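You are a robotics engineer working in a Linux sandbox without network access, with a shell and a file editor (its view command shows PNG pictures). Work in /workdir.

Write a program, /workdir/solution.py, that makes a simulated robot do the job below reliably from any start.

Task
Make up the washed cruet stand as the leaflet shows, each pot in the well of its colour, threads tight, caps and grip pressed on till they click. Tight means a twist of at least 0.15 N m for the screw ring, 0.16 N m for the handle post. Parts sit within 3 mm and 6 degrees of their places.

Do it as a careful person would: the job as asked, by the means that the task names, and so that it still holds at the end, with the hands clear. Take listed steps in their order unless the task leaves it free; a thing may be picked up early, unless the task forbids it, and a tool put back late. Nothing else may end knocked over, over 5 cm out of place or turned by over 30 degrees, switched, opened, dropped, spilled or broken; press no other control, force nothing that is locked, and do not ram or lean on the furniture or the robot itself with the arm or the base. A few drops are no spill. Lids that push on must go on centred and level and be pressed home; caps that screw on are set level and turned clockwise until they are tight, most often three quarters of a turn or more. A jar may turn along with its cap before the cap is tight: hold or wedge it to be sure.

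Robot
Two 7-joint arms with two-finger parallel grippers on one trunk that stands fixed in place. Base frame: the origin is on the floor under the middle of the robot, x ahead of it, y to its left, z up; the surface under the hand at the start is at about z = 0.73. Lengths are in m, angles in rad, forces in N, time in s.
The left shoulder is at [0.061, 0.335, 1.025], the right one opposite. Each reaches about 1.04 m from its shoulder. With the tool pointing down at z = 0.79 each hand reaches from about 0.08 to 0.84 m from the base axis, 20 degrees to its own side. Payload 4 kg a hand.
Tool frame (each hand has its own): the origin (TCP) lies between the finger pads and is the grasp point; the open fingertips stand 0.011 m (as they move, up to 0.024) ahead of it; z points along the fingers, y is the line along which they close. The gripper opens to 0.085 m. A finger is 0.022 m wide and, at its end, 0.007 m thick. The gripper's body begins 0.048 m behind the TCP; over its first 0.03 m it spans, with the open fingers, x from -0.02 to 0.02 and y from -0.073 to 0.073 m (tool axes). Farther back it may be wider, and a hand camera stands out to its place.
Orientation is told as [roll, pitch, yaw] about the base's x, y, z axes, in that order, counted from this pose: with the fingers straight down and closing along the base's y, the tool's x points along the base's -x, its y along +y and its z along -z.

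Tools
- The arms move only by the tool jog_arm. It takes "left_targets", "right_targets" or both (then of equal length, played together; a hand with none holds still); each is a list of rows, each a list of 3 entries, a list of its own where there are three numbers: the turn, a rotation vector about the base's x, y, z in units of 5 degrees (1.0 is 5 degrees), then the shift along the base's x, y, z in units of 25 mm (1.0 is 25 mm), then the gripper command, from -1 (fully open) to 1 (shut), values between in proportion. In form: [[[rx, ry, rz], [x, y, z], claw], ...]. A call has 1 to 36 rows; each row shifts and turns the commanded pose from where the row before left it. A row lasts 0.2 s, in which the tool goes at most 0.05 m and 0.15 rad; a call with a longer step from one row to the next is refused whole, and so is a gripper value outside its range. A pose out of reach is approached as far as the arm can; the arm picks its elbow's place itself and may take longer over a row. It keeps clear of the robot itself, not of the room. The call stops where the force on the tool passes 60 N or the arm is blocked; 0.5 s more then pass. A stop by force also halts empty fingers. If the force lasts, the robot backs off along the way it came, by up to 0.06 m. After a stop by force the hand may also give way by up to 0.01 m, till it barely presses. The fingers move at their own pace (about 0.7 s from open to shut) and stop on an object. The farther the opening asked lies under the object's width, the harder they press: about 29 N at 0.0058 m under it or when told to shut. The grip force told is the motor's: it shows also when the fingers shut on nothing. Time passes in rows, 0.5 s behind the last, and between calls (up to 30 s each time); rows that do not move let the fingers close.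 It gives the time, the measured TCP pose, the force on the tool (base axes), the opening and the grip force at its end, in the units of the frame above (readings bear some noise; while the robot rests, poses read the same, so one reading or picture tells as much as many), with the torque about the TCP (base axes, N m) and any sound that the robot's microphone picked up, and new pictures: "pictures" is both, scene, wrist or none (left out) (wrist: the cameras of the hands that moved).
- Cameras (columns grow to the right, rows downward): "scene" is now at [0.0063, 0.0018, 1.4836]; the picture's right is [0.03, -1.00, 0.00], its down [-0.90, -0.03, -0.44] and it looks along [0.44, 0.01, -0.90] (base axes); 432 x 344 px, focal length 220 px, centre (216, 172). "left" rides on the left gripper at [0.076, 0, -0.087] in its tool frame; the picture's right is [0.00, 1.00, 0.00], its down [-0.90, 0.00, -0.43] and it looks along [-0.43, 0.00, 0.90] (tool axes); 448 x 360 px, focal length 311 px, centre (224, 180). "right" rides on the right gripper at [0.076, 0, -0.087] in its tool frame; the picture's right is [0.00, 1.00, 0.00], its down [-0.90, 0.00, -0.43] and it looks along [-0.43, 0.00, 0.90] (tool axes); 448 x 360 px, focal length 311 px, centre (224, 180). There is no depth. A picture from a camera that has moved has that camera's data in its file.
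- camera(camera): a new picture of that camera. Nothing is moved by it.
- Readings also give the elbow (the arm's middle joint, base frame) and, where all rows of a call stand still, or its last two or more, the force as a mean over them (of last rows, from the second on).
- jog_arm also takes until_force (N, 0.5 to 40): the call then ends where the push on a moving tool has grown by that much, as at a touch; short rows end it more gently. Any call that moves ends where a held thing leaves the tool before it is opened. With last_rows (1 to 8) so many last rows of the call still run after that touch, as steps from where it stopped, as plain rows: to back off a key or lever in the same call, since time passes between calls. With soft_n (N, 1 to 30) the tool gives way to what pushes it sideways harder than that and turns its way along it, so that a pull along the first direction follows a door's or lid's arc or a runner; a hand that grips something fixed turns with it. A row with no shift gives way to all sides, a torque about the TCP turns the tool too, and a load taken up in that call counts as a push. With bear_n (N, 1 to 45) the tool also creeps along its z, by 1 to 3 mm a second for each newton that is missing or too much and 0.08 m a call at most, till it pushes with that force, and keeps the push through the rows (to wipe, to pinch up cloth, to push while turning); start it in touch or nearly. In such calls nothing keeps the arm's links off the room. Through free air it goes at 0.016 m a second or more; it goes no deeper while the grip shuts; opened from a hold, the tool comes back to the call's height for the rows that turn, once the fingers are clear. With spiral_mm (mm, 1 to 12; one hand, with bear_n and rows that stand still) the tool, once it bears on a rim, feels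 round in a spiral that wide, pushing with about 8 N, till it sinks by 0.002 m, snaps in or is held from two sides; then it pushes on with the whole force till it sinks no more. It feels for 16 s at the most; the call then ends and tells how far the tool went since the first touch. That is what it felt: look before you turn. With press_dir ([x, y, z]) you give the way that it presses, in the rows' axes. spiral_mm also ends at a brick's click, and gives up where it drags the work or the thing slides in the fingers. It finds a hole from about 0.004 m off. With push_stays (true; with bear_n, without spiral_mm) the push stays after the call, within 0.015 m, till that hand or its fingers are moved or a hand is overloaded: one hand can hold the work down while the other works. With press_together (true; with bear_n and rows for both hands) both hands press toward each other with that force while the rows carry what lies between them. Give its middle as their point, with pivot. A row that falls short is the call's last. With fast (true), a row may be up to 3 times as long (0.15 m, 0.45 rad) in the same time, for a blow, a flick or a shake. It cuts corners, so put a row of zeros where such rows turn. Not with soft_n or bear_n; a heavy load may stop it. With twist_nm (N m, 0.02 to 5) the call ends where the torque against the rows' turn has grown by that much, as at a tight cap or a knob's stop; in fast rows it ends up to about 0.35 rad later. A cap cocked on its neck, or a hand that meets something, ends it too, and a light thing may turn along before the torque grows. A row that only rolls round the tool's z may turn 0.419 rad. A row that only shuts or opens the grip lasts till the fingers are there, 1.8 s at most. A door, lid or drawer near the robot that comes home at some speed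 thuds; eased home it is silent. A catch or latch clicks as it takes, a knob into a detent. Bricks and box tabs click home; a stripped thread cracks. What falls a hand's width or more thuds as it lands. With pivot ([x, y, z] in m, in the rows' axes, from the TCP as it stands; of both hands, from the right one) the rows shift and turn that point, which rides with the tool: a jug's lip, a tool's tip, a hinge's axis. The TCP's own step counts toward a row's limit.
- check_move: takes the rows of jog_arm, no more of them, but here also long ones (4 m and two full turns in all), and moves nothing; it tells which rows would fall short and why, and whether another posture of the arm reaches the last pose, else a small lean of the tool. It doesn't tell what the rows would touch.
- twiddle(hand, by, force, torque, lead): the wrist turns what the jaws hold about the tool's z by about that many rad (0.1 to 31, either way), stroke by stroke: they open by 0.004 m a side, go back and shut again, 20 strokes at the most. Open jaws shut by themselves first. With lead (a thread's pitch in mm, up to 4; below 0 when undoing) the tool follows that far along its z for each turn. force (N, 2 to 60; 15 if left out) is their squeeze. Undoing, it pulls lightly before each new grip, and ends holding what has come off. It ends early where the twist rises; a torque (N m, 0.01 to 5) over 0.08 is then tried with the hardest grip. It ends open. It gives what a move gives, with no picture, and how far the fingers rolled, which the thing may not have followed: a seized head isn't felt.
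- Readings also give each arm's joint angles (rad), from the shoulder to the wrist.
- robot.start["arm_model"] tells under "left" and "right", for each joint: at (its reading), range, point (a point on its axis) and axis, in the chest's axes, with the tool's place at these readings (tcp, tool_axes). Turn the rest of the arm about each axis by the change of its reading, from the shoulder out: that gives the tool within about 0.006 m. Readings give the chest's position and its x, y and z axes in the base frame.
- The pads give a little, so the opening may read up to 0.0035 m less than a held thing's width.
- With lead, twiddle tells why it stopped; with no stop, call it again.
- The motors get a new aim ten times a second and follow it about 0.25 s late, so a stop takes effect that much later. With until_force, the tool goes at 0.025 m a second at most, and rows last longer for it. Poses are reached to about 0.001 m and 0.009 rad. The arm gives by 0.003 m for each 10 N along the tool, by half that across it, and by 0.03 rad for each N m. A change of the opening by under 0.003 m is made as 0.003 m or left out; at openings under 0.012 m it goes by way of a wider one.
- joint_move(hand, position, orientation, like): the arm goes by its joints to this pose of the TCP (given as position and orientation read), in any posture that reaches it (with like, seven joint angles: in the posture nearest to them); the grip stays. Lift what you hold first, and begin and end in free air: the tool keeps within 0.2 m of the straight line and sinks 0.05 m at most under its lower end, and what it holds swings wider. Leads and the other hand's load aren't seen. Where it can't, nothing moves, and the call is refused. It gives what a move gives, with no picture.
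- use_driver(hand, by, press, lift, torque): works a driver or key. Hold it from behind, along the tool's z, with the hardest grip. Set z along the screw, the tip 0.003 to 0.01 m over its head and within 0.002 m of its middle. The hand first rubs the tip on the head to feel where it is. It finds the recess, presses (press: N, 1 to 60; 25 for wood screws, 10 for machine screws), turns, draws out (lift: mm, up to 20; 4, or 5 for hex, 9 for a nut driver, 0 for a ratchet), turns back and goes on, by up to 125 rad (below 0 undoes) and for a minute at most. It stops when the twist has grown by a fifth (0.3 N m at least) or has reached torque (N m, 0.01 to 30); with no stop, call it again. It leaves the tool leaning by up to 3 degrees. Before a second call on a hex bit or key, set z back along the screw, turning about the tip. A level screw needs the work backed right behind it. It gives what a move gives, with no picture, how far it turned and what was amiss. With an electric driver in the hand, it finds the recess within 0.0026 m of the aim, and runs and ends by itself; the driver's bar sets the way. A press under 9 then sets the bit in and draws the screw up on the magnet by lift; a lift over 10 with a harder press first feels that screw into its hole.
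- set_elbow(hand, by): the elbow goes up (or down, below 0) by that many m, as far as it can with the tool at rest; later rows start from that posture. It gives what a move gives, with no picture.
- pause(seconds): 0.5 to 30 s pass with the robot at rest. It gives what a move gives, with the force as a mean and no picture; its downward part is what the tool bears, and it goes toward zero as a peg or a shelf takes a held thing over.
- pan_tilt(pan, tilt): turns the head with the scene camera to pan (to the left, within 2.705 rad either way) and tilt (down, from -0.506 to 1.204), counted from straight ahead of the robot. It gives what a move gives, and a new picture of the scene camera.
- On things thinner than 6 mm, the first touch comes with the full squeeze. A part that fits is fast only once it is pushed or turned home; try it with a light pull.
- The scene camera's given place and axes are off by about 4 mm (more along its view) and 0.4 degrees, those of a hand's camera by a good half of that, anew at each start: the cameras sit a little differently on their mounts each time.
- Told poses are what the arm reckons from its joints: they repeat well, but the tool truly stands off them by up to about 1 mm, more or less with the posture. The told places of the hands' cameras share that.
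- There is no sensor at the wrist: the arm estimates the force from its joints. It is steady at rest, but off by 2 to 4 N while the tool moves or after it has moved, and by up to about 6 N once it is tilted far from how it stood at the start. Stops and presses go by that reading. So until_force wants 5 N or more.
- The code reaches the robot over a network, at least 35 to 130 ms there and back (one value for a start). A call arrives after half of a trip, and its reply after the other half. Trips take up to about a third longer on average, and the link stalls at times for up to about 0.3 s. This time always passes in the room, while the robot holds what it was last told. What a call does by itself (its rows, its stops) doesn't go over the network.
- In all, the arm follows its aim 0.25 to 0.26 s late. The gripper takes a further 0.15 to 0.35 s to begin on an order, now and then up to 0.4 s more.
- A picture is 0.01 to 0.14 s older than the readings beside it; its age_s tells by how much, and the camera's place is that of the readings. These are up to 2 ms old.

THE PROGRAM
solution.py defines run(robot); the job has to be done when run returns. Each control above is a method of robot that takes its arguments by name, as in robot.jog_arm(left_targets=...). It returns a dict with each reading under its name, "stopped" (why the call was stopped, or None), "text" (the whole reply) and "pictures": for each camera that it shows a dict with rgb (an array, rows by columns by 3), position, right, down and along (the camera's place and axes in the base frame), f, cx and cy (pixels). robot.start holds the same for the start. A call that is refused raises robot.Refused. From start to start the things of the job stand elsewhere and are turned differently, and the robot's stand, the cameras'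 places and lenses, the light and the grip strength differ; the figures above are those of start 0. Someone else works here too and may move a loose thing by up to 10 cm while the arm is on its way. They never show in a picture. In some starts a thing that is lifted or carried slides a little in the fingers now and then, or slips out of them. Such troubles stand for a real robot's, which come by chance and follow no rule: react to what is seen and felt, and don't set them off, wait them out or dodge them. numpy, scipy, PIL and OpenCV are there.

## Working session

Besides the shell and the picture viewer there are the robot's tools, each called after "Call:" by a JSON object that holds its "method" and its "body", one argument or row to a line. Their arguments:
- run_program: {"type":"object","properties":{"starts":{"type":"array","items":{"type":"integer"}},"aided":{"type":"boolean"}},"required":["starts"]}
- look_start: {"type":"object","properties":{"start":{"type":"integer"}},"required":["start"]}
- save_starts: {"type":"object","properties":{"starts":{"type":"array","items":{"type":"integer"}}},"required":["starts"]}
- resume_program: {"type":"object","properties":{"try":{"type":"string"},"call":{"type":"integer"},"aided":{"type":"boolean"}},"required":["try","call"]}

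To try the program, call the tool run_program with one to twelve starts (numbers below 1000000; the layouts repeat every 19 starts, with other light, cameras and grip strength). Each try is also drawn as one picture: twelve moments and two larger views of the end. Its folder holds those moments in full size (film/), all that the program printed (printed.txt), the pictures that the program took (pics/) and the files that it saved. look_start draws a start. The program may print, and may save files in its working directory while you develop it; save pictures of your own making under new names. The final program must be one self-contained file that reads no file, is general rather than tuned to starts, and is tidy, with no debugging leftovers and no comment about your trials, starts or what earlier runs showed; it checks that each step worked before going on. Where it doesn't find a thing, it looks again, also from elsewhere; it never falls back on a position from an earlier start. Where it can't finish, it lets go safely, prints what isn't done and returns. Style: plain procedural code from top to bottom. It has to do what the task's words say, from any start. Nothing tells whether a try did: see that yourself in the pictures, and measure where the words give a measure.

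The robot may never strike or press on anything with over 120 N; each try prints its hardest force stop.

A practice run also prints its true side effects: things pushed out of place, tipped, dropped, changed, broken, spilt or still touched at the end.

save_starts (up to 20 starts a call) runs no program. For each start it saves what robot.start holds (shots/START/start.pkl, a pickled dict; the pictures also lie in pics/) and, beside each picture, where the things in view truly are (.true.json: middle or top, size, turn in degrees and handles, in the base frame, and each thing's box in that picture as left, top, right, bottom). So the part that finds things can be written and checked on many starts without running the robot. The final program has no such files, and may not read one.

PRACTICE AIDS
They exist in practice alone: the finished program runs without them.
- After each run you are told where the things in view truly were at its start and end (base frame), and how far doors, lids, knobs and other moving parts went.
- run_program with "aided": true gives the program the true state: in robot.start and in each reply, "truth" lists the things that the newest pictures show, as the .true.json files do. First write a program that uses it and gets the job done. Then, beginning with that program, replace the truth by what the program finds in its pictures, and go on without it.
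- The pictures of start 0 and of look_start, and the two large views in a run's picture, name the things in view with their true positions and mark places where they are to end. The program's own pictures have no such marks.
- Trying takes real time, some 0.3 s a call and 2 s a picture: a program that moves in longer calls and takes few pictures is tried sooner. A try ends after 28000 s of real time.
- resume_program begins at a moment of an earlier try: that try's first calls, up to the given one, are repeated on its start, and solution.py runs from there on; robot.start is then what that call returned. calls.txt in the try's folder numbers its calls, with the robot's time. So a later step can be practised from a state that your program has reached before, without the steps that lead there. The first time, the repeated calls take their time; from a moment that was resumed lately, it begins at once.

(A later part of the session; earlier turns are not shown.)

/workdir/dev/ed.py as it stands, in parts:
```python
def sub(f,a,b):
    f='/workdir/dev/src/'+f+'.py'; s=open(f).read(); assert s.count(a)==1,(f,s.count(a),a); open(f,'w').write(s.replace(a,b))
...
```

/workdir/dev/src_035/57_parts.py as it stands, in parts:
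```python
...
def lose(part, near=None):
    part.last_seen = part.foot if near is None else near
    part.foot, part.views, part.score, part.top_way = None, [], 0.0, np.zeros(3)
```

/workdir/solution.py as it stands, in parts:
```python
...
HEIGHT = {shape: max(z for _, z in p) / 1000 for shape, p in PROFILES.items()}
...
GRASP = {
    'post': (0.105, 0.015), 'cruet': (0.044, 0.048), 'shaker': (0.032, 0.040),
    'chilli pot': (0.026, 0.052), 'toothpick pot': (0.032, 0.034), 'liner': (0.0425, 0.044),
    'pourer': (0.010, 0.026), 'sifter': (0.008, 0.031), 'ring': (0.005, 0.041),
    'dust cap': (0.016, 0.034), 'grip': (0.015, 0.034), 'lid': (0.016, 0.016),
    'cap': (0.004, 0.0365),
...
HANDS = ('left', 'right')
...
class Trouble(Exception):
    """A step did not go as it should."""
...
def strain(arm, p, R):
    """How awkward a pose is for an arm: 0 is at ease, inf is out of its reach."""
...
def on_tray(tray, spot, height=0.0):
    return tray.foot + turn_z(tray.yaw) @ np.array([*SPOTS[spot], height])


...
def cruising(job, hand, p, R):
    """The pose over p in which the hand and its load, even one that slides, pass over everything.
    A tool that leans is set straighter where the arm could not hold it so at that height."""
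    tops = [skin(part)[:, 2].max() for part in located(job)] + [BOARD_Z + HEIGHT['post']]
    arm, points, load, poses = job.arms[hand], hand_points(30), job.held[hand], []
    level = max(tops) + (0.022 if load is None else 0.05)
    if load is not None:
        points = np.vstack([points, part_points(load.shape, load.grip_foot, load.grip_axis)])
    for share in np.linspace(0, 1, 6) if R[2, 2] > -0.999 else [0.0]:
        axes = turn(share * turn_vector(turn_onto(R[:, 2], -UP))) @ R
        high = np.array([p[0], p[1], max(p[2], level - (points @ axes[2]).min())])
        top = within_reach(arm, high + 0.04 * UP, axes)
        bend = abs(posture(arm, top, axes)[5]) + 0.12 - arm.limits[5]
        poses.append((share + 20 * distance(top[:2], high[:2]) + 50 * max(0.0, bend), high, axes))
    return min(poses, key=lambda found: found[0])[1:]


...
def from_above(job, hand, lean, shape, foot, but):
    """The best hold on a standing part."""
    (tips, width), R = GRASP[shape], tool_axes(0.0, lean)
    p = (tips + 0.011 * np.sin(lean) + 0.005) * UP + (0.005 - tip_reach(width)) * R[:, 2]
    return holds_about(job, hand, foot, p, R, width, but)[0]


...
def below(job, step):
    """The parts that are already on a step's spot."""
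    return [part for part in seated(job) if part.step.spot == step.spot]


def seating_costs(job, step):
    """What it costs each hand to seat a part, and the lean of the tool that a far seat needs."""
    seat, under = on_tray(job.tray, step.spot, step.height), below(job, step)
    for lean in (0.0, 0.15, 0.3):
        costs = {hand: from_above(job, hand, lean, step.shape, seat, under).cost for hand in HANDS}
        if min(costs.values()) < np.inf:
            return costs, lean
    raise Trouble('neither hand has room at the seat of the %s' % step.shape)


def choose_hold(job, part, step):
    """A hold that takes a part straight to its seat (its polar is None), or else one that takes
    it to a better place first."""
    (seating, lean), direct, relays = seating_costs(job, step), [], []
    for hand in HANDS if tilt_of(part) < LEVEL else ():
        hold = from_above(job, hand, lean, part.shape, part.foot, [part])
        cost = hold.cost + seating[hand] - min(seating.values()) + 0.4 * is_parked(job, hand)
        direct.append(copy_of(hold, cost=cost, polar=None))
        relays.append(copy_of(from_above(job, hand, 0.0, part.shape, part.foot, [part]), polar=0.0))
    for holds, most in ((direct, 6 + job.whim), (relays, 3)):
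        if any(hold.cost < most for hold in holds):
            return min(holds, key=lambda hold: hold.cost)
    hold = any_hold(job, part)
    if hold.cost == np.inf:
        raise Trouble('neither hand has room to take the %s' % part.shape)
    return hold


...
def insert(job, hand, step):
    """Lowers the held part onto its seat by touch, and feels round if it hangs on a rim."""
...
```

View /workdir/view/ends.png

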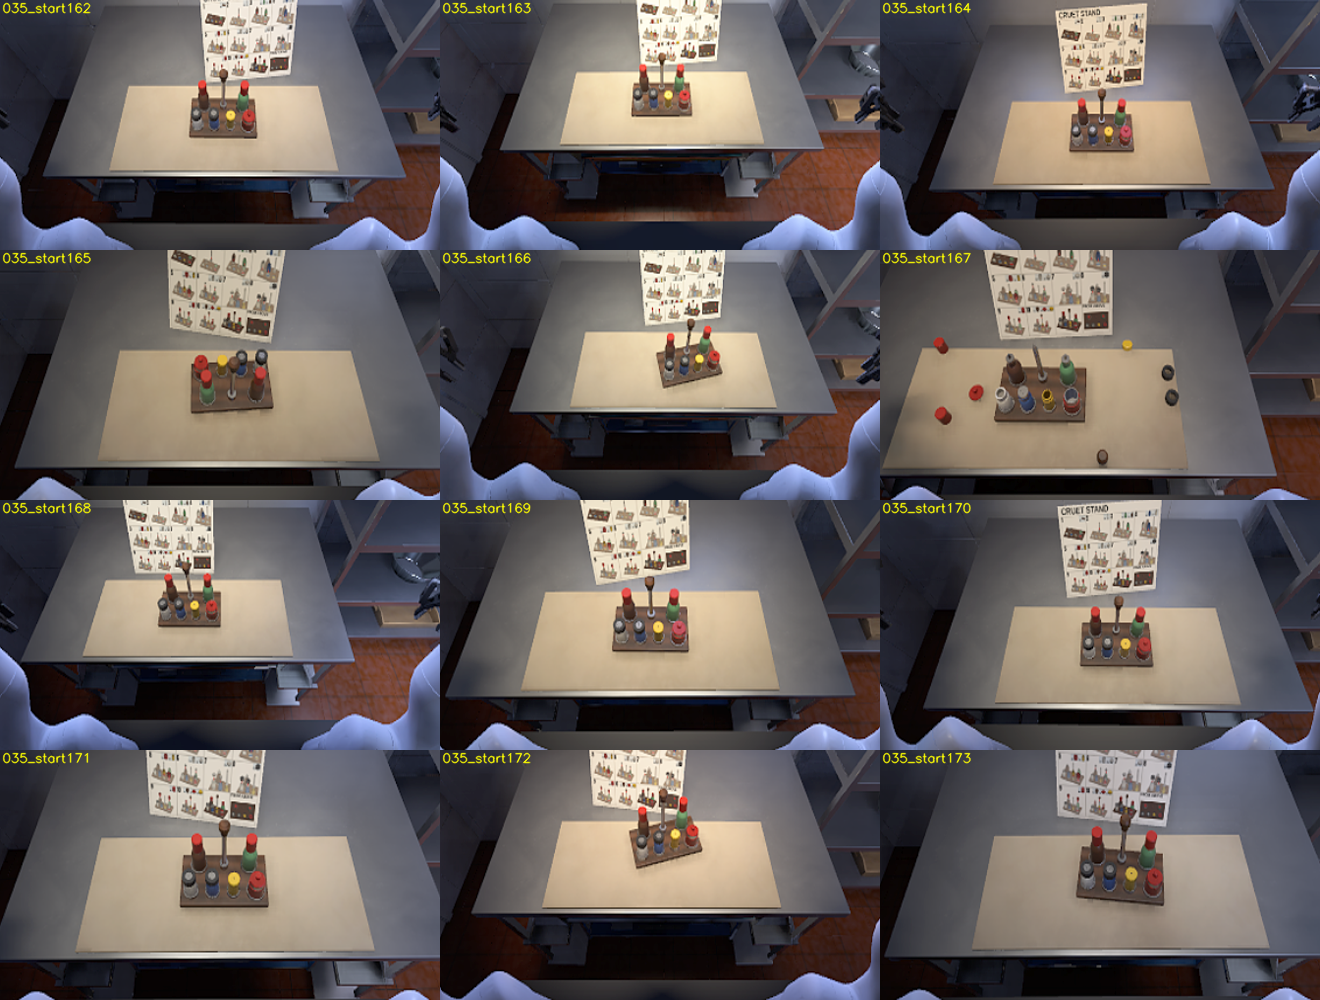

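View /workdir/view/a.png

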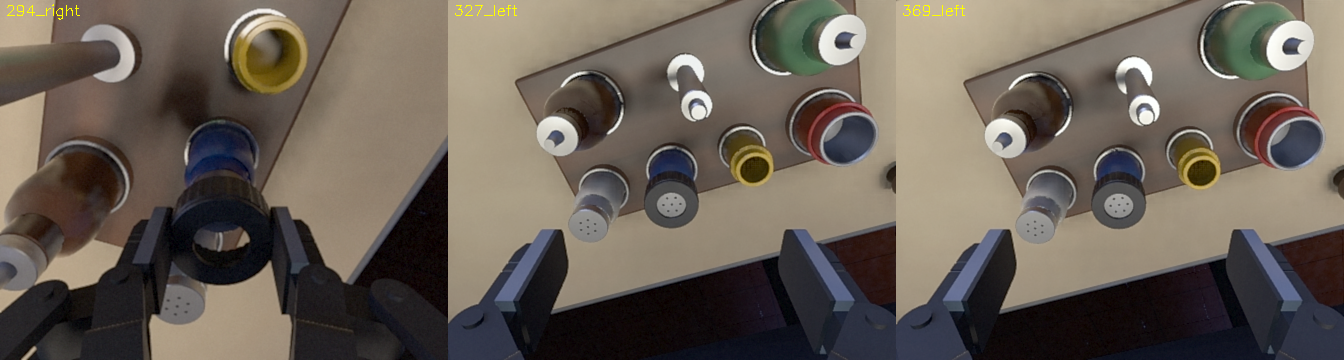

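```bash
cd /workdir; grep -n -A8 '^def lose' dev/src/57_parts.py; python3 - <<'E'
import sys; sys.path.insert(0,'dev')
from ed import sub
sub('40_motion','''    level = max(tops) + (0.022 if load is None else 0.05)
    if load is not None:
''','''    level = max(tops) + 0.022
    if load is not None:
        level += max(0.0, HEIGHT[load.shape] - GRASP[load.shape][0] - 0.016)
''')
sub('70_plan','''    seat, under = on_tray(job.tray, step.spot, step.height), below(job, step)
    for lean in (0.0, 0.15, 0.3):
        costs = {hand: from_above(job, hand, lean, step.shape, seat, under).cost for hand in HANDS}
''','''    seat, under, costs = on_tray(job.tray, step.spot, step.height), below(job, step), {}
    for lean in (0.0, 0.15, 0.3):
        for hand in HANDS:
            hold = from_above(job, hand, lean, step.shape, seat, under)
            at_limit = strain(job.arms[hand], hold.p + [0.005, 0, 0.035], hold.R) == np.inf
            costs[hand] = np.inf if at_limit else hold.cost
''')
sub('70_plan','''    if hold.cost == np.inf:
        raise Trouble('neither hand has room to take the %s' % part.shape)
''','''    if hold.cost == np.inf:
        lose(part)
        raise Trouble('neither hand has room to take the %s' % part.shape)
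''')
E
python3 dev/build.py; awk 'length>100' solution.py; time (bash dev/both.sh dev/mock.py | cut -c1-260)
```

```text
310:def lose(part, near=None):
311-    part.last_seen = part.foot if near is None else near
312-    part.foot, part.views, part.score, part.top_way = None, [], 0.0, np.zeros(3)
0: 416 calls 131 pics 4 jm 1177s cpu 28s | OK; r shaker 88->14 tool 18 cost 3.5; Q[ 2.  -0.1 -0.5  0.1]; r sifter 41->0 tool 21 cost 1.2; r dust cap 0->0 tool 19 cost 0.5; l lid 20->0 tool 20 cost 1.0  {}
1: 444 calls 141 pics 2 jm 1246s cpu 29s | OK; l cruet 0->0 tool 0 cost 0.0; l chilli pot 0->0 tool 0 cost 0.0; l liner 0->0 tool 0 cost 0.1; l pourer 0->0 tool 0 cost 0.1; r ring 18->0 tool 18 cost 0.6; l lid 0->0 tool 0 cost 0.0; r cap 10->14 tool 0 cost 2.1
2: 363 calls 109 pics 2 jm 1045s cpu 18s | OK  {'load 0.001 move<travel cruet': 1}
3: 410 calls 125 pics 8 jm 1139s cpu 20s | OK; l cruet 91->0 tool 41 cost 2.3; Q[ 0.9  0.5  1.8 -2.5]; r toothpick pot 89->0 tool 39 cost 2.5; Q[ 2.1 -0.  -0.5  0. ]; l lid 20->0 tool 20 cost 1.3  {}
4: 421 calls 130 pics 7 jm 1169s cpu 21s | OK; r shaker 88->14 tool 18 cost 3.2; Q[ 2.1 -1.4 -0.9  0.4]; r toothpick pot 89->0 tool 39 cost 2.6; Q[ 2.1 -1.5 -0.8  0.6]; r liner 0->0 tool 0 cost 0.0; lid direct cost 2.9; r cap 15->0 tool 15 cost 0.8  {}
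5: 384 calls 119 pics 2 jm 1088s cpu 16s | OK; r sifter 31->0 tool 11 cost 1.0; r grip 0->0 tool 0 cost 0.0  {}
6: 404 calls 126 pics 5 jm 1134s cpu 21s | OK; l cruet 91->90 tool 1 cost 11.2; l cruet 90->0 tool 30 cost 2.3; Q[ 1.7  0.  -0.4 -0. ]; r sifter 40->0 tool 20 cost 1.2  {}
7: 373 calls 115 pics 2 jm 1060s cpu 22s | OK; pourer direct cost 2.8; ring direct cost 3.3; dust cap direct cost 3.4; r cap 13->0 tool 13 cost 1.8  {}
8: 362 calls 109 pics 2 jm 1034s cpu 16s | OK  {}
9: 414 calls 130 pics 4 jm 1162s cpu 23s | OK; l chilli pot 14->0 tool 4 cost 0.2; l liner 21->0 tool 31 cost 0.8; l grip 0->0 tool 10 cost 0.2; l lid 22->0 tool 12 cost 1.0; cap direct cost 3.7  {}
10: 360 calls 109 pics 2 jm 1027s cpu 20s | OK  {}
11: 447 calls 137 pics 8 jm 1271s cpu 30s | OK; l cruet 90->0 tool 30 cost 2.4; Q[ 1.7  0.1 -0.4 -0.1]; r toothpick pot 0->0 tool 10 cost 0.3; l pourer 0->0 tool 0 cost 0.4; l pourer 121->14 tool 51 cost 5.0; Q[ 2.   0.2 -0.7 -0.1]; r ring 17->0 tool 17 cost 0
12: 371 calls 115 pics 2 jm 1040s cpu 20s | OK; l liner 20->0 tool 10 cost 0.3; sifter direct cost 2.9; lid direct cost 2.8  {}
13: 403 calls 126 pics 3 jm 1128s cpu 21s | OK; l cruet 90->0 tool 40 cost 2.3; Q[ 2.  -0.  -0.4  0. ]; sifter direct cost 3.7; r ring 17->0 tool 17 cost 0.5; r cap 10->14 tool 9 cost 2.2  {}
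14: 445 calls 137 pics 8 jm 1239s cpu 28s | OK; l cruet 0->0 tool 0 cost 0.0; l cruet 91->0 tool 34 cost 3.7; Q[ 2.  -1.1 -0.8  0.4]; l pourer 0->0 tool 0 cost 0.1; l pourer 122->14 tool 52 cost 5.3; Q[ 2.1 -0.1 -0.7  0. ]; l lid 0->0 tool 0 cost 0.0; r cap 19
15: 375 calls 115 pics 2 jm 1072s cpu 16s | OK; pourer direct cost 3.3; r cap 12->0 tool 12 cost 0.7  {}
16: 401 calls 127 pics 2 jm 1121s cpu 16s | OK; r post 0->0 tool 0 cost 0.0; r toothpick pot 0->0 tool 10 cost 0.2; r sifter 0->0 tool 0 cost 0.0; r ring 23->0 tool 3 cost 0.8  {}
17: 406 calls 126 pics 5 jm 1141s cpu 22s | OK; r shaker 89->90 tool 0 cost 11.2; r shaker 90->0 tool 30 cost 2.3; Q[ 1.7 -0.2 -0.5  0.1]; l liner 22->0 tool 2 cost 0.3  {}
18: 412 calls 130 pics 4 jm 1135s cpu 28s | OK; r ring 20->0 tool 20 cost 0.5; r dust cap 0->0 tool 10 cost 0.2; r dust cap 91->0 tool 61 cost 3.0; r cap 11->0 tool 11 cost 1.7  {}
real	3m39.303s
user	7m0.639s
sys	0m0.255s
```

```bash
cd /workdir; cat dev/src/57_parts.py
```

```text
# ---------------------------------------------------------------------------------------------
# Finding the parts. A part has a shape, a colour, a foot and an axis.
# ---------------------------------------------------------------------------------------------

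LEVEL = 0.12  # a part that leans less than this stands upright


@lru_cache(maxsize=None)
def balance_point(shape):
    """The height of a shape's centre of mass over its foot."""
    filled = solid(shape) @ (np.arange(160) + 0.5)
    return (filled @ np.arange(len(filled)) / filled.sum() - 8) / 4000


@lru_cache(maxsize=None)
def rests(shape):
    """The angles from upright at which a shape lies still on level ground."""
    profile = np.array(PROFILES[shape], np.float32)
    hull = cv2.convexHull(np.vstack([profile, profile * np.float32([-1, 1])]))[:, 0]
    centre, angles = np.array([0, 1000 * balance_point(shape)]), []
    for a, b in zip(hull, np.roll(hull, -1, axis=0)):
        if (a + b)[0] >= 0 and (centre - a) @ unit(b - a) > 1 and (centre - b) @ unit(a - b) > 1:
            angles.append(float(np.arccos(np.clip(unit(b - a)[0], -1, 1))))
    return sorted(angles)


def middle_of(part):
    return part.foot + part.axis * HEIGHT[part.shape] / 2


def tilt_of(part):
    return angle_between(part.axis, UP)


def ground_under(job, points):
    local = np.abs((points - job.board.foot) @ turn_z(job.board.yaw))[..., :2]
    return np.where((local < BOARD_HALF).all(axis=-1), BOARD_Z, TABLE_Z)


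def on_open_table(job, points):
    """Which of the points are over the table, and not in the leaflet's lee."""
    table = copy_of(job.board, foot=job.board.foot + turn_z(job.board.yaw) @ TABLE_MIDDLE)
    return (slab_gap(table, TABLE_HALF, 1, points) < 0) & (leaflet_gap(job.leaflet, points) > 0.01)


def laid(shape, centre, polar, azimuth):
    """A shape that rests on the level of a point, with its middle over that point."""
    axis = turn_z(azimuth) @ turn_y(polar) @ UP
    lowest = min(z * np.cos(polar) - r * np.sin(polar) for r, z in PROFILES[shape]) / 1000
    foot = centre - (axis - axis[2] * UP) * HEIGHT[shape] / 2 - lowest * UP
    return Thing(shape=shape, foot=foot, axis=axis)


def sees(view, points):
    """Which of the points lie in the picture, clear of the fingers."""
    return sample(view.free, project(view, points)) > 0.9


def views_of(views, point, most=4):
    """The nearest views in which the surroundings of a point show."""
    about = point + grid(0.012, 0.012, 0.012)
    showing = [view for view in views if sees(view, about).mean() > 0.6]
    return sorted(showing, key=lambda view: distance(view.eye, point))[:most]


def tones(view, pixels):
    """Median log red/green, blue/green and brightness at some pixels."""
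    r, g, b = np.median(np.log(sample(view.image, pixels) + 6), axis=0)
    return np.array([r - g, b - g, (r + g + b) / 3])


def colour_fits(job, part, views):
    """For each colour, how well it suits what the views show of a part (0 at best)."""
    found = []
    for view in views:
        if view.board is None:
            points = job.board.foot + (BOARD_Z - TABLE_Z) * UP + grid(0.16, 0.44, 0.02)
            points = points[sees(view, points) & (slab_gap(job.tray, TRAY_HALF, 1, points) > 0.02)]
            view.board = tones(view, project(view, points)) if len(points) > 5 else np.nan
        points = unhidden(round_edges(part, view), view, [])[0]
        if len(points) > 5 and np.isfinite(view.board).all():
            pixels = project(view, 0.72 * points + 0.28 * points.mean(axis=0))
            found.append(tones(view, pixels) - view.board)
    seen = np.median(found, axis=0) if found else None
    return {colour: -np.log1p((((seen - mean) / spread) ** 2).sum() / 4) if found else 0.0
            for colour, (mean, spread) in COLOURS.items()}


def fit_part(part, views, others=(), level=False, reaches=(4, 3, 2)):
    """Refines a part's pose. Notes the share of its edges that are matched, and a score that
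    grows with their length."""
    for stage in (reaches[:-1], reaches[-1:]):
        sights = [(view, unhidden(round_edges(part, view), view, others)) for view in views]
        spread = [0.005, 0.005] + ([0.0005, 0, 0, 0] if level else [0.004, 0.15, 0.15, 0.15])
        pivot = middle_of(part)
        move, share, weight = align(sights, pivot, spread, stage)
        part.foot = pivot + move[:3] + turn(move[3:]) @ (part.foot - pivot)
        part.axis = turn(move[3:]) @ part.axis
    part.share = share * min(1.0, weight / 15)
    part.score = (part.share - 0.25) * np.sqrt(weight / len(views))
    return part


def busy_spots(job, views, centre, half, height, known):
    """Spots of an area over which the views show bent edges that nothing known explains."""
    points = np.array([*centre[:2], BOARD_Z + height]) + grid(*half, 0.005)
    total, count = np.zeros(len(points)), np.zeros(len(points))
    bulks = [job.tray.foot + np.array(rectangle(TRAY_HALF, 0) + rectangle(TRAY_HALF, WELL_RIM))
             @ turn_z(job.tray.yaw).T,
             job.leaflet.foot + np.array(leaflet_corners()) @ turn_z(job.leaflet.yaw).T]
    bulks += [skin(part) for part in known]
    for view in views:
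        unexplained = view.free.copy()
        for corners in bulks:
            blot(unexplained, project(view, corners), 4)
        field = view.field[..., :2] * unexplained[..., None]
        field *= np.clip(3 * np.linalg.norm(field, axis=2) - 0.8, 0, 1)[..., None]
        size = 0.01 * view.f / (view.eye[2] - BOARD_Z)
        blurred = cv2.GaussianBlur(np.dstack([field, np.linalg.norm(field, axis=2)]), (0, 0), size)
        bent = size * (blurred[..., 2] - np.linalg.norm(blurred[..., :2], axis=2))
        pixels = project(view, points)
        shows = sample(cv2.GaussianBlur(unexplained, (0, 0), size / 2), pixels) > 0.6
        total += shows * np.log(sample(bent, pixels) + 0.1)
        count += shows
    busy = (np.exp(total / np.maximum(count, 1)) - 0.1) * (count > 0) * on_open_table(job, points)
    busy = busy.reshape(len(np.unique(points[:, 0])), -1)
    peaks = ((busy == cv2.dilate(busy, np.ones((9, 9)))) & (busy > 0.35)).ravel()
    return points[peaks][np.argsort(-busy.ravel()[peaks])] + (0.012 - height) * UP


def guesses(job, views, spot, shape, polars):
    """For each of some angles from upright, a shape's pose near a spot that suits best."""
    found = []
    for polar in polars:
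        lying = 0.8 < polar < 3
        reach = 0.015 + min(HEIGHT[shape], 0.1) * (0.45 if polar == 0 or lying else 0.2)
        shifts = grid(reach, reach, 0.003)
        if not 0 < polar < 0.8:
            shifts[:, 2] = ground_under(job, spot + shifts) - TABLE_Z
        count = int(max(14, 300 * HEIGHT[shape])) if lying else 8 if 0 < polar < 3 else 1
        tried = [laid(shape, np.array([*spot[:2], TABLE_Z]), polar, 2 * np.pi * k / count)
                 for k in range(count)]
        for part in tried:
            edges = [thinned(round_edges(part, view), 40) for view in views]
            scores = sum(scan(view, e, shifts) for view, e in zip(views, edges))
            part.score = scores.max() / np.sqrt(len(views) * sum(e[2].sum() for e in edges))
            part.foot = part.foot + shifts[scores.argmax()]
        found.append(max(tried, key=lambda part: part.score))
    return found


def kind_of(part):
    return part.shape, part.colour


def loose(job):
    """The parts that are neither in a hand nor in their places."""
    return [part for part in job.parts if part.step is None and part not in job.held.values()]


def weigh(job, guess, views, kinds, others, level):
    """Fits a guessed part to the views and gives it in each colour that its shape comes in."""
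    part = Thing(shape=guess.shape, foot=guess.foot, axis=guess.axis, views=views, level=level)
    fit_part(part, views, others, level)
    if not level and tilt_of(part) < LEVEL:
        under = np.r_[middle_of(part)[:2], ground_under(job, middle_of(part))]
        return weigh(job, laid(part.shape, under, 0.0, 0.0), views, kinds, others, True)
    points = skin(part)
    afloat = abs(ground_gap(job, points).min())
    if min(abs(tilt_of(part) - polar) for polar in rests(part.shape)) > 0.2:
        gaps = [slab_gap(job.tray, TRAY_HALF, 1, points)] + [part_gap(o, points) for o in others]
        propped = np.ptp(ground_under(job, points)) > 0 or np.min(gaps) < 0.004
        part.score -= 0.0 if propped else 1.5
    part.score -= np.interp(tilt_of(part), [0, 0.01, 2.3, 2.8], [0, 0.5, 0.6, 1.2])
    part.score -= min(1.0, 150 * max(0, afloat - 0.003))
    fits = colour_fits(job, part, views)
    return [copy_of(part, colour=colour, score=part.score + 0.7 * fits[colour])
            for shape, colour in kinds if shape == part.shape]


def explain(job, views, spot, kinds, others):
    """The ways in which a part of one of the kinds could be what the views show at a spot."""
    views = views_of(views, spot)
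    if not views:
        return []
    fits = colour_fits(job, Thing(shape='sifter', foot=spot - 0.006 * UP, axis=UP), views)
    liking = {shape: max(fits[c] for s, c in kinds if s == shape) for shape, _ in kinds}

    def best_of(guessed, count):
        return sorted(guessed, key=lambda part: -part.score - 0.5 * liking[part.shape])[:count]

    standing = best_of([guesses(job, views, spot, shape, [0.0])[0] for shape in liking], 5)
    found = [o for part in standing for o in weigh(job, part, views, kinds, others, True)]
    best = max(found, key=lambda part: part.score)
    inland = slab_gap(job.board, BOARD_HALF, 1, best.foot[None])[0] < -0.012
    if best.share < (0.55 if inland else 0.8):
        toppled = [part for shape in liking if liking[shape] > max(fits.values()) - 1.2
                   for part in guesses(job, views, spot, shape, [0.35, 0.65] + rests(shape)[1:])]
        found += [o for part in standing[:2] + best_of(toppled, 6)
                  for o in weigh(job, part, views, kinds, others, False)]
    return found


def overlap(a, b):
    return distance(a.foot, b.foot) < 0.2 and any(
        part_gap(one, middle_of(other)[None])[0] < 0.004
        or part_gap(one, skin(other)).min() < -0.005 for one, other in ((a, b), (b, a)))


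def still_there(job, part, views):
    trial = fit_part(copy_of(part), views, located(job, [part]), level=True)
    return trial.share > 0.2 and distance(trial.foot, part.foot) < 0.004


def assign(options, needs, known):
    """Gives the best options to the parts that are astray; needs holds the score each must have."""
    chosen = {}
    for option in sorted(options, key=lambda option: -option.score):
        ways = {part: 0.0 if part.foot is None else distance(part.foot, option.foot)
                for part in needs if part not in chosen and kind_of(part) == kind_of(option)
                and option.score > needs[part]}
        if ways and min(ways.values()) < 0.16 and not any(
                overlap(option, other) for other in known + list(chosen.values())):
            chosen[min(ways, key=ways.get)] = option
    return chosen


def take_stock(job, views, centre, half):
    """Checks the loose parts against new views, and looks in an area for those that are astray.
    Gives the parts that have left their places and were not found."""
    needs, gone = {}, []
    for part in loose(job):
        showing = [] if part.foot is None else views_of(views, middle_of(part))
        if showing and still_there(job, part, showing):
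            part.views = views_of(part.views + showing, middle_of(part))
        else:
            needs[part] = 0.5 if showing or part.foot is None else 2.0
            gone += [part] if showing else []
    known, kinds = located(job, gone), sorted({kind_of(part) for part in needs})
    options, tried, chosen = [], [], {}
    for height in (0.012, 0.012, 0.088, 0.055, 0.03, 0.012) if needs else ():
        sure = {part: option for part, option in chosen.items() if option.score > 1.5}
        if height > 0.012 and not any(HEIGHT[part.shape] > height for part in needs
                                      if needs[part] < 1 and part not in sure):
            continue
        sure = known + list(sure.values())
        spots = [spot for spot in busy_spots(job, views, centre, half, height, sure)[:40]
                 if all(distance(spot, other) > 0.01 for other in tried)]
        tried += spots
        options = [option if option.score > 1.5 else
                   weigh(job, option, option.views, [kind_of(option)], sure, option.level)[0]
                   for option in options
                   if option.score > 1.5 or option.score > 0.2 and not any(
                       overlap(option, other) for other in sure)]
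        options += [option for spot in spots for option in explain(job, views, spot, kinds, sure)]
        chosen = assign(options, needs, known)
    for part, option in chosen.items():
        vars(part).update(vars(option))
    return [part for part in gone if part not in chosen]


def end_for_end(part):
    return copy_of(part, foot=part.foot + HEIGHT[part.shape] * part.axis, axis=-part.axis)


def way_of_top(part, view):
    """Which way a part's top points, if a near view shows whether one end bears its mark."""
    (radius, marked), sight = END_MARKS[part.shape], view.eye - middle_of(part)
    outward = part.axis * np.sign(sight @ part.axis)
    end = middle_of(part) + outward * HEIGHT[part.shape] / 2
    ring = np.array([turn_onto(UP, outward) @ turn_z(k * np.pi / 24)[0] for k in range(48)])
    shows = sees(view, end + radius * ring)
    if np.linalg.norm(sight) > 0.22 or unit(sight) @ outward < 0.6 or shows.mean() < 0.6:
        return None
    circles = [normals(view, end + r * ring[shows], np.cross(outward, ring[shows]))
               for r in radius - np.arange(0, 0.004, 0.0005)]
    clear = np.max([(sample(view.field, pixels)[:, :2] * pattern).sum(axis=1)
                    for pixels, _, pattern in circles], axis=0)
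    return outward * marked * np.sign(clear.mean() - 0.42)


def settle(job, part):
    """Works out afresh, from the nearest views of a part, what it is and how it lies. One that
    has been handled or has fallen may also be the wrong way up. If it looks more like another
    part, both have to be found again."""
    others, kinds = located(job, [part]), sorted({kind_of(other) for other in loose(job)})
    spot = np.array([*middle_of(part)[:2], BOARD_Z + 0.012])
    refitted = weigh(job, part, part.views, kinds, others, tilt_of(part) < 0.01)
    options = explain(job, part.views, spot, kinds, others) + refitted
    if part.shape in END_MARKS and part.last_seen is not None and part.views:
        way = way_of_top(refitted[0], part.views[0])
        part.top_way = part.top_way if way is None else way
        options += weigh(job, end_for_end(refitted[0]), part.views, kinds, others, False)
    best = max((option for option in options if overlap(option, part)), default=None,
               key=lambda option: option.score + 0.3 * (kind_of(option) == kind_of(part))
               - 1.6 * (option.shape == part.shape and option.axis @ part.top_way < -0.5))
    if best is not None and kind_of(best) == kind_of(part) and best.score > 0.2:
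        vars(part).update(vars(best))
        return
    lose(part)
    if best is not None and best.score > 1.0:
        rival = min((other for other in loose(job) if kind_of(other) == kind_of(best)),
                    key=lambda other: other.score)
        lose(rival, best.foot if rival.foot is None else rival.foot)
    raise Trouble('the %s is not where it was taken to be' % part.shape)


def lose(part, near=None):
    part.last_seen = part.foot if near is None else near
    part.foot, part.views, part.score, part.top_way = None, [], 0.0, np.zeros(3)
```

```bash
cd /workdir; rm -rf dev/src_036; cp -r dev/src dev/src_036; cp solution.py dev/solution_v3.py
```

```text
(no output)
```

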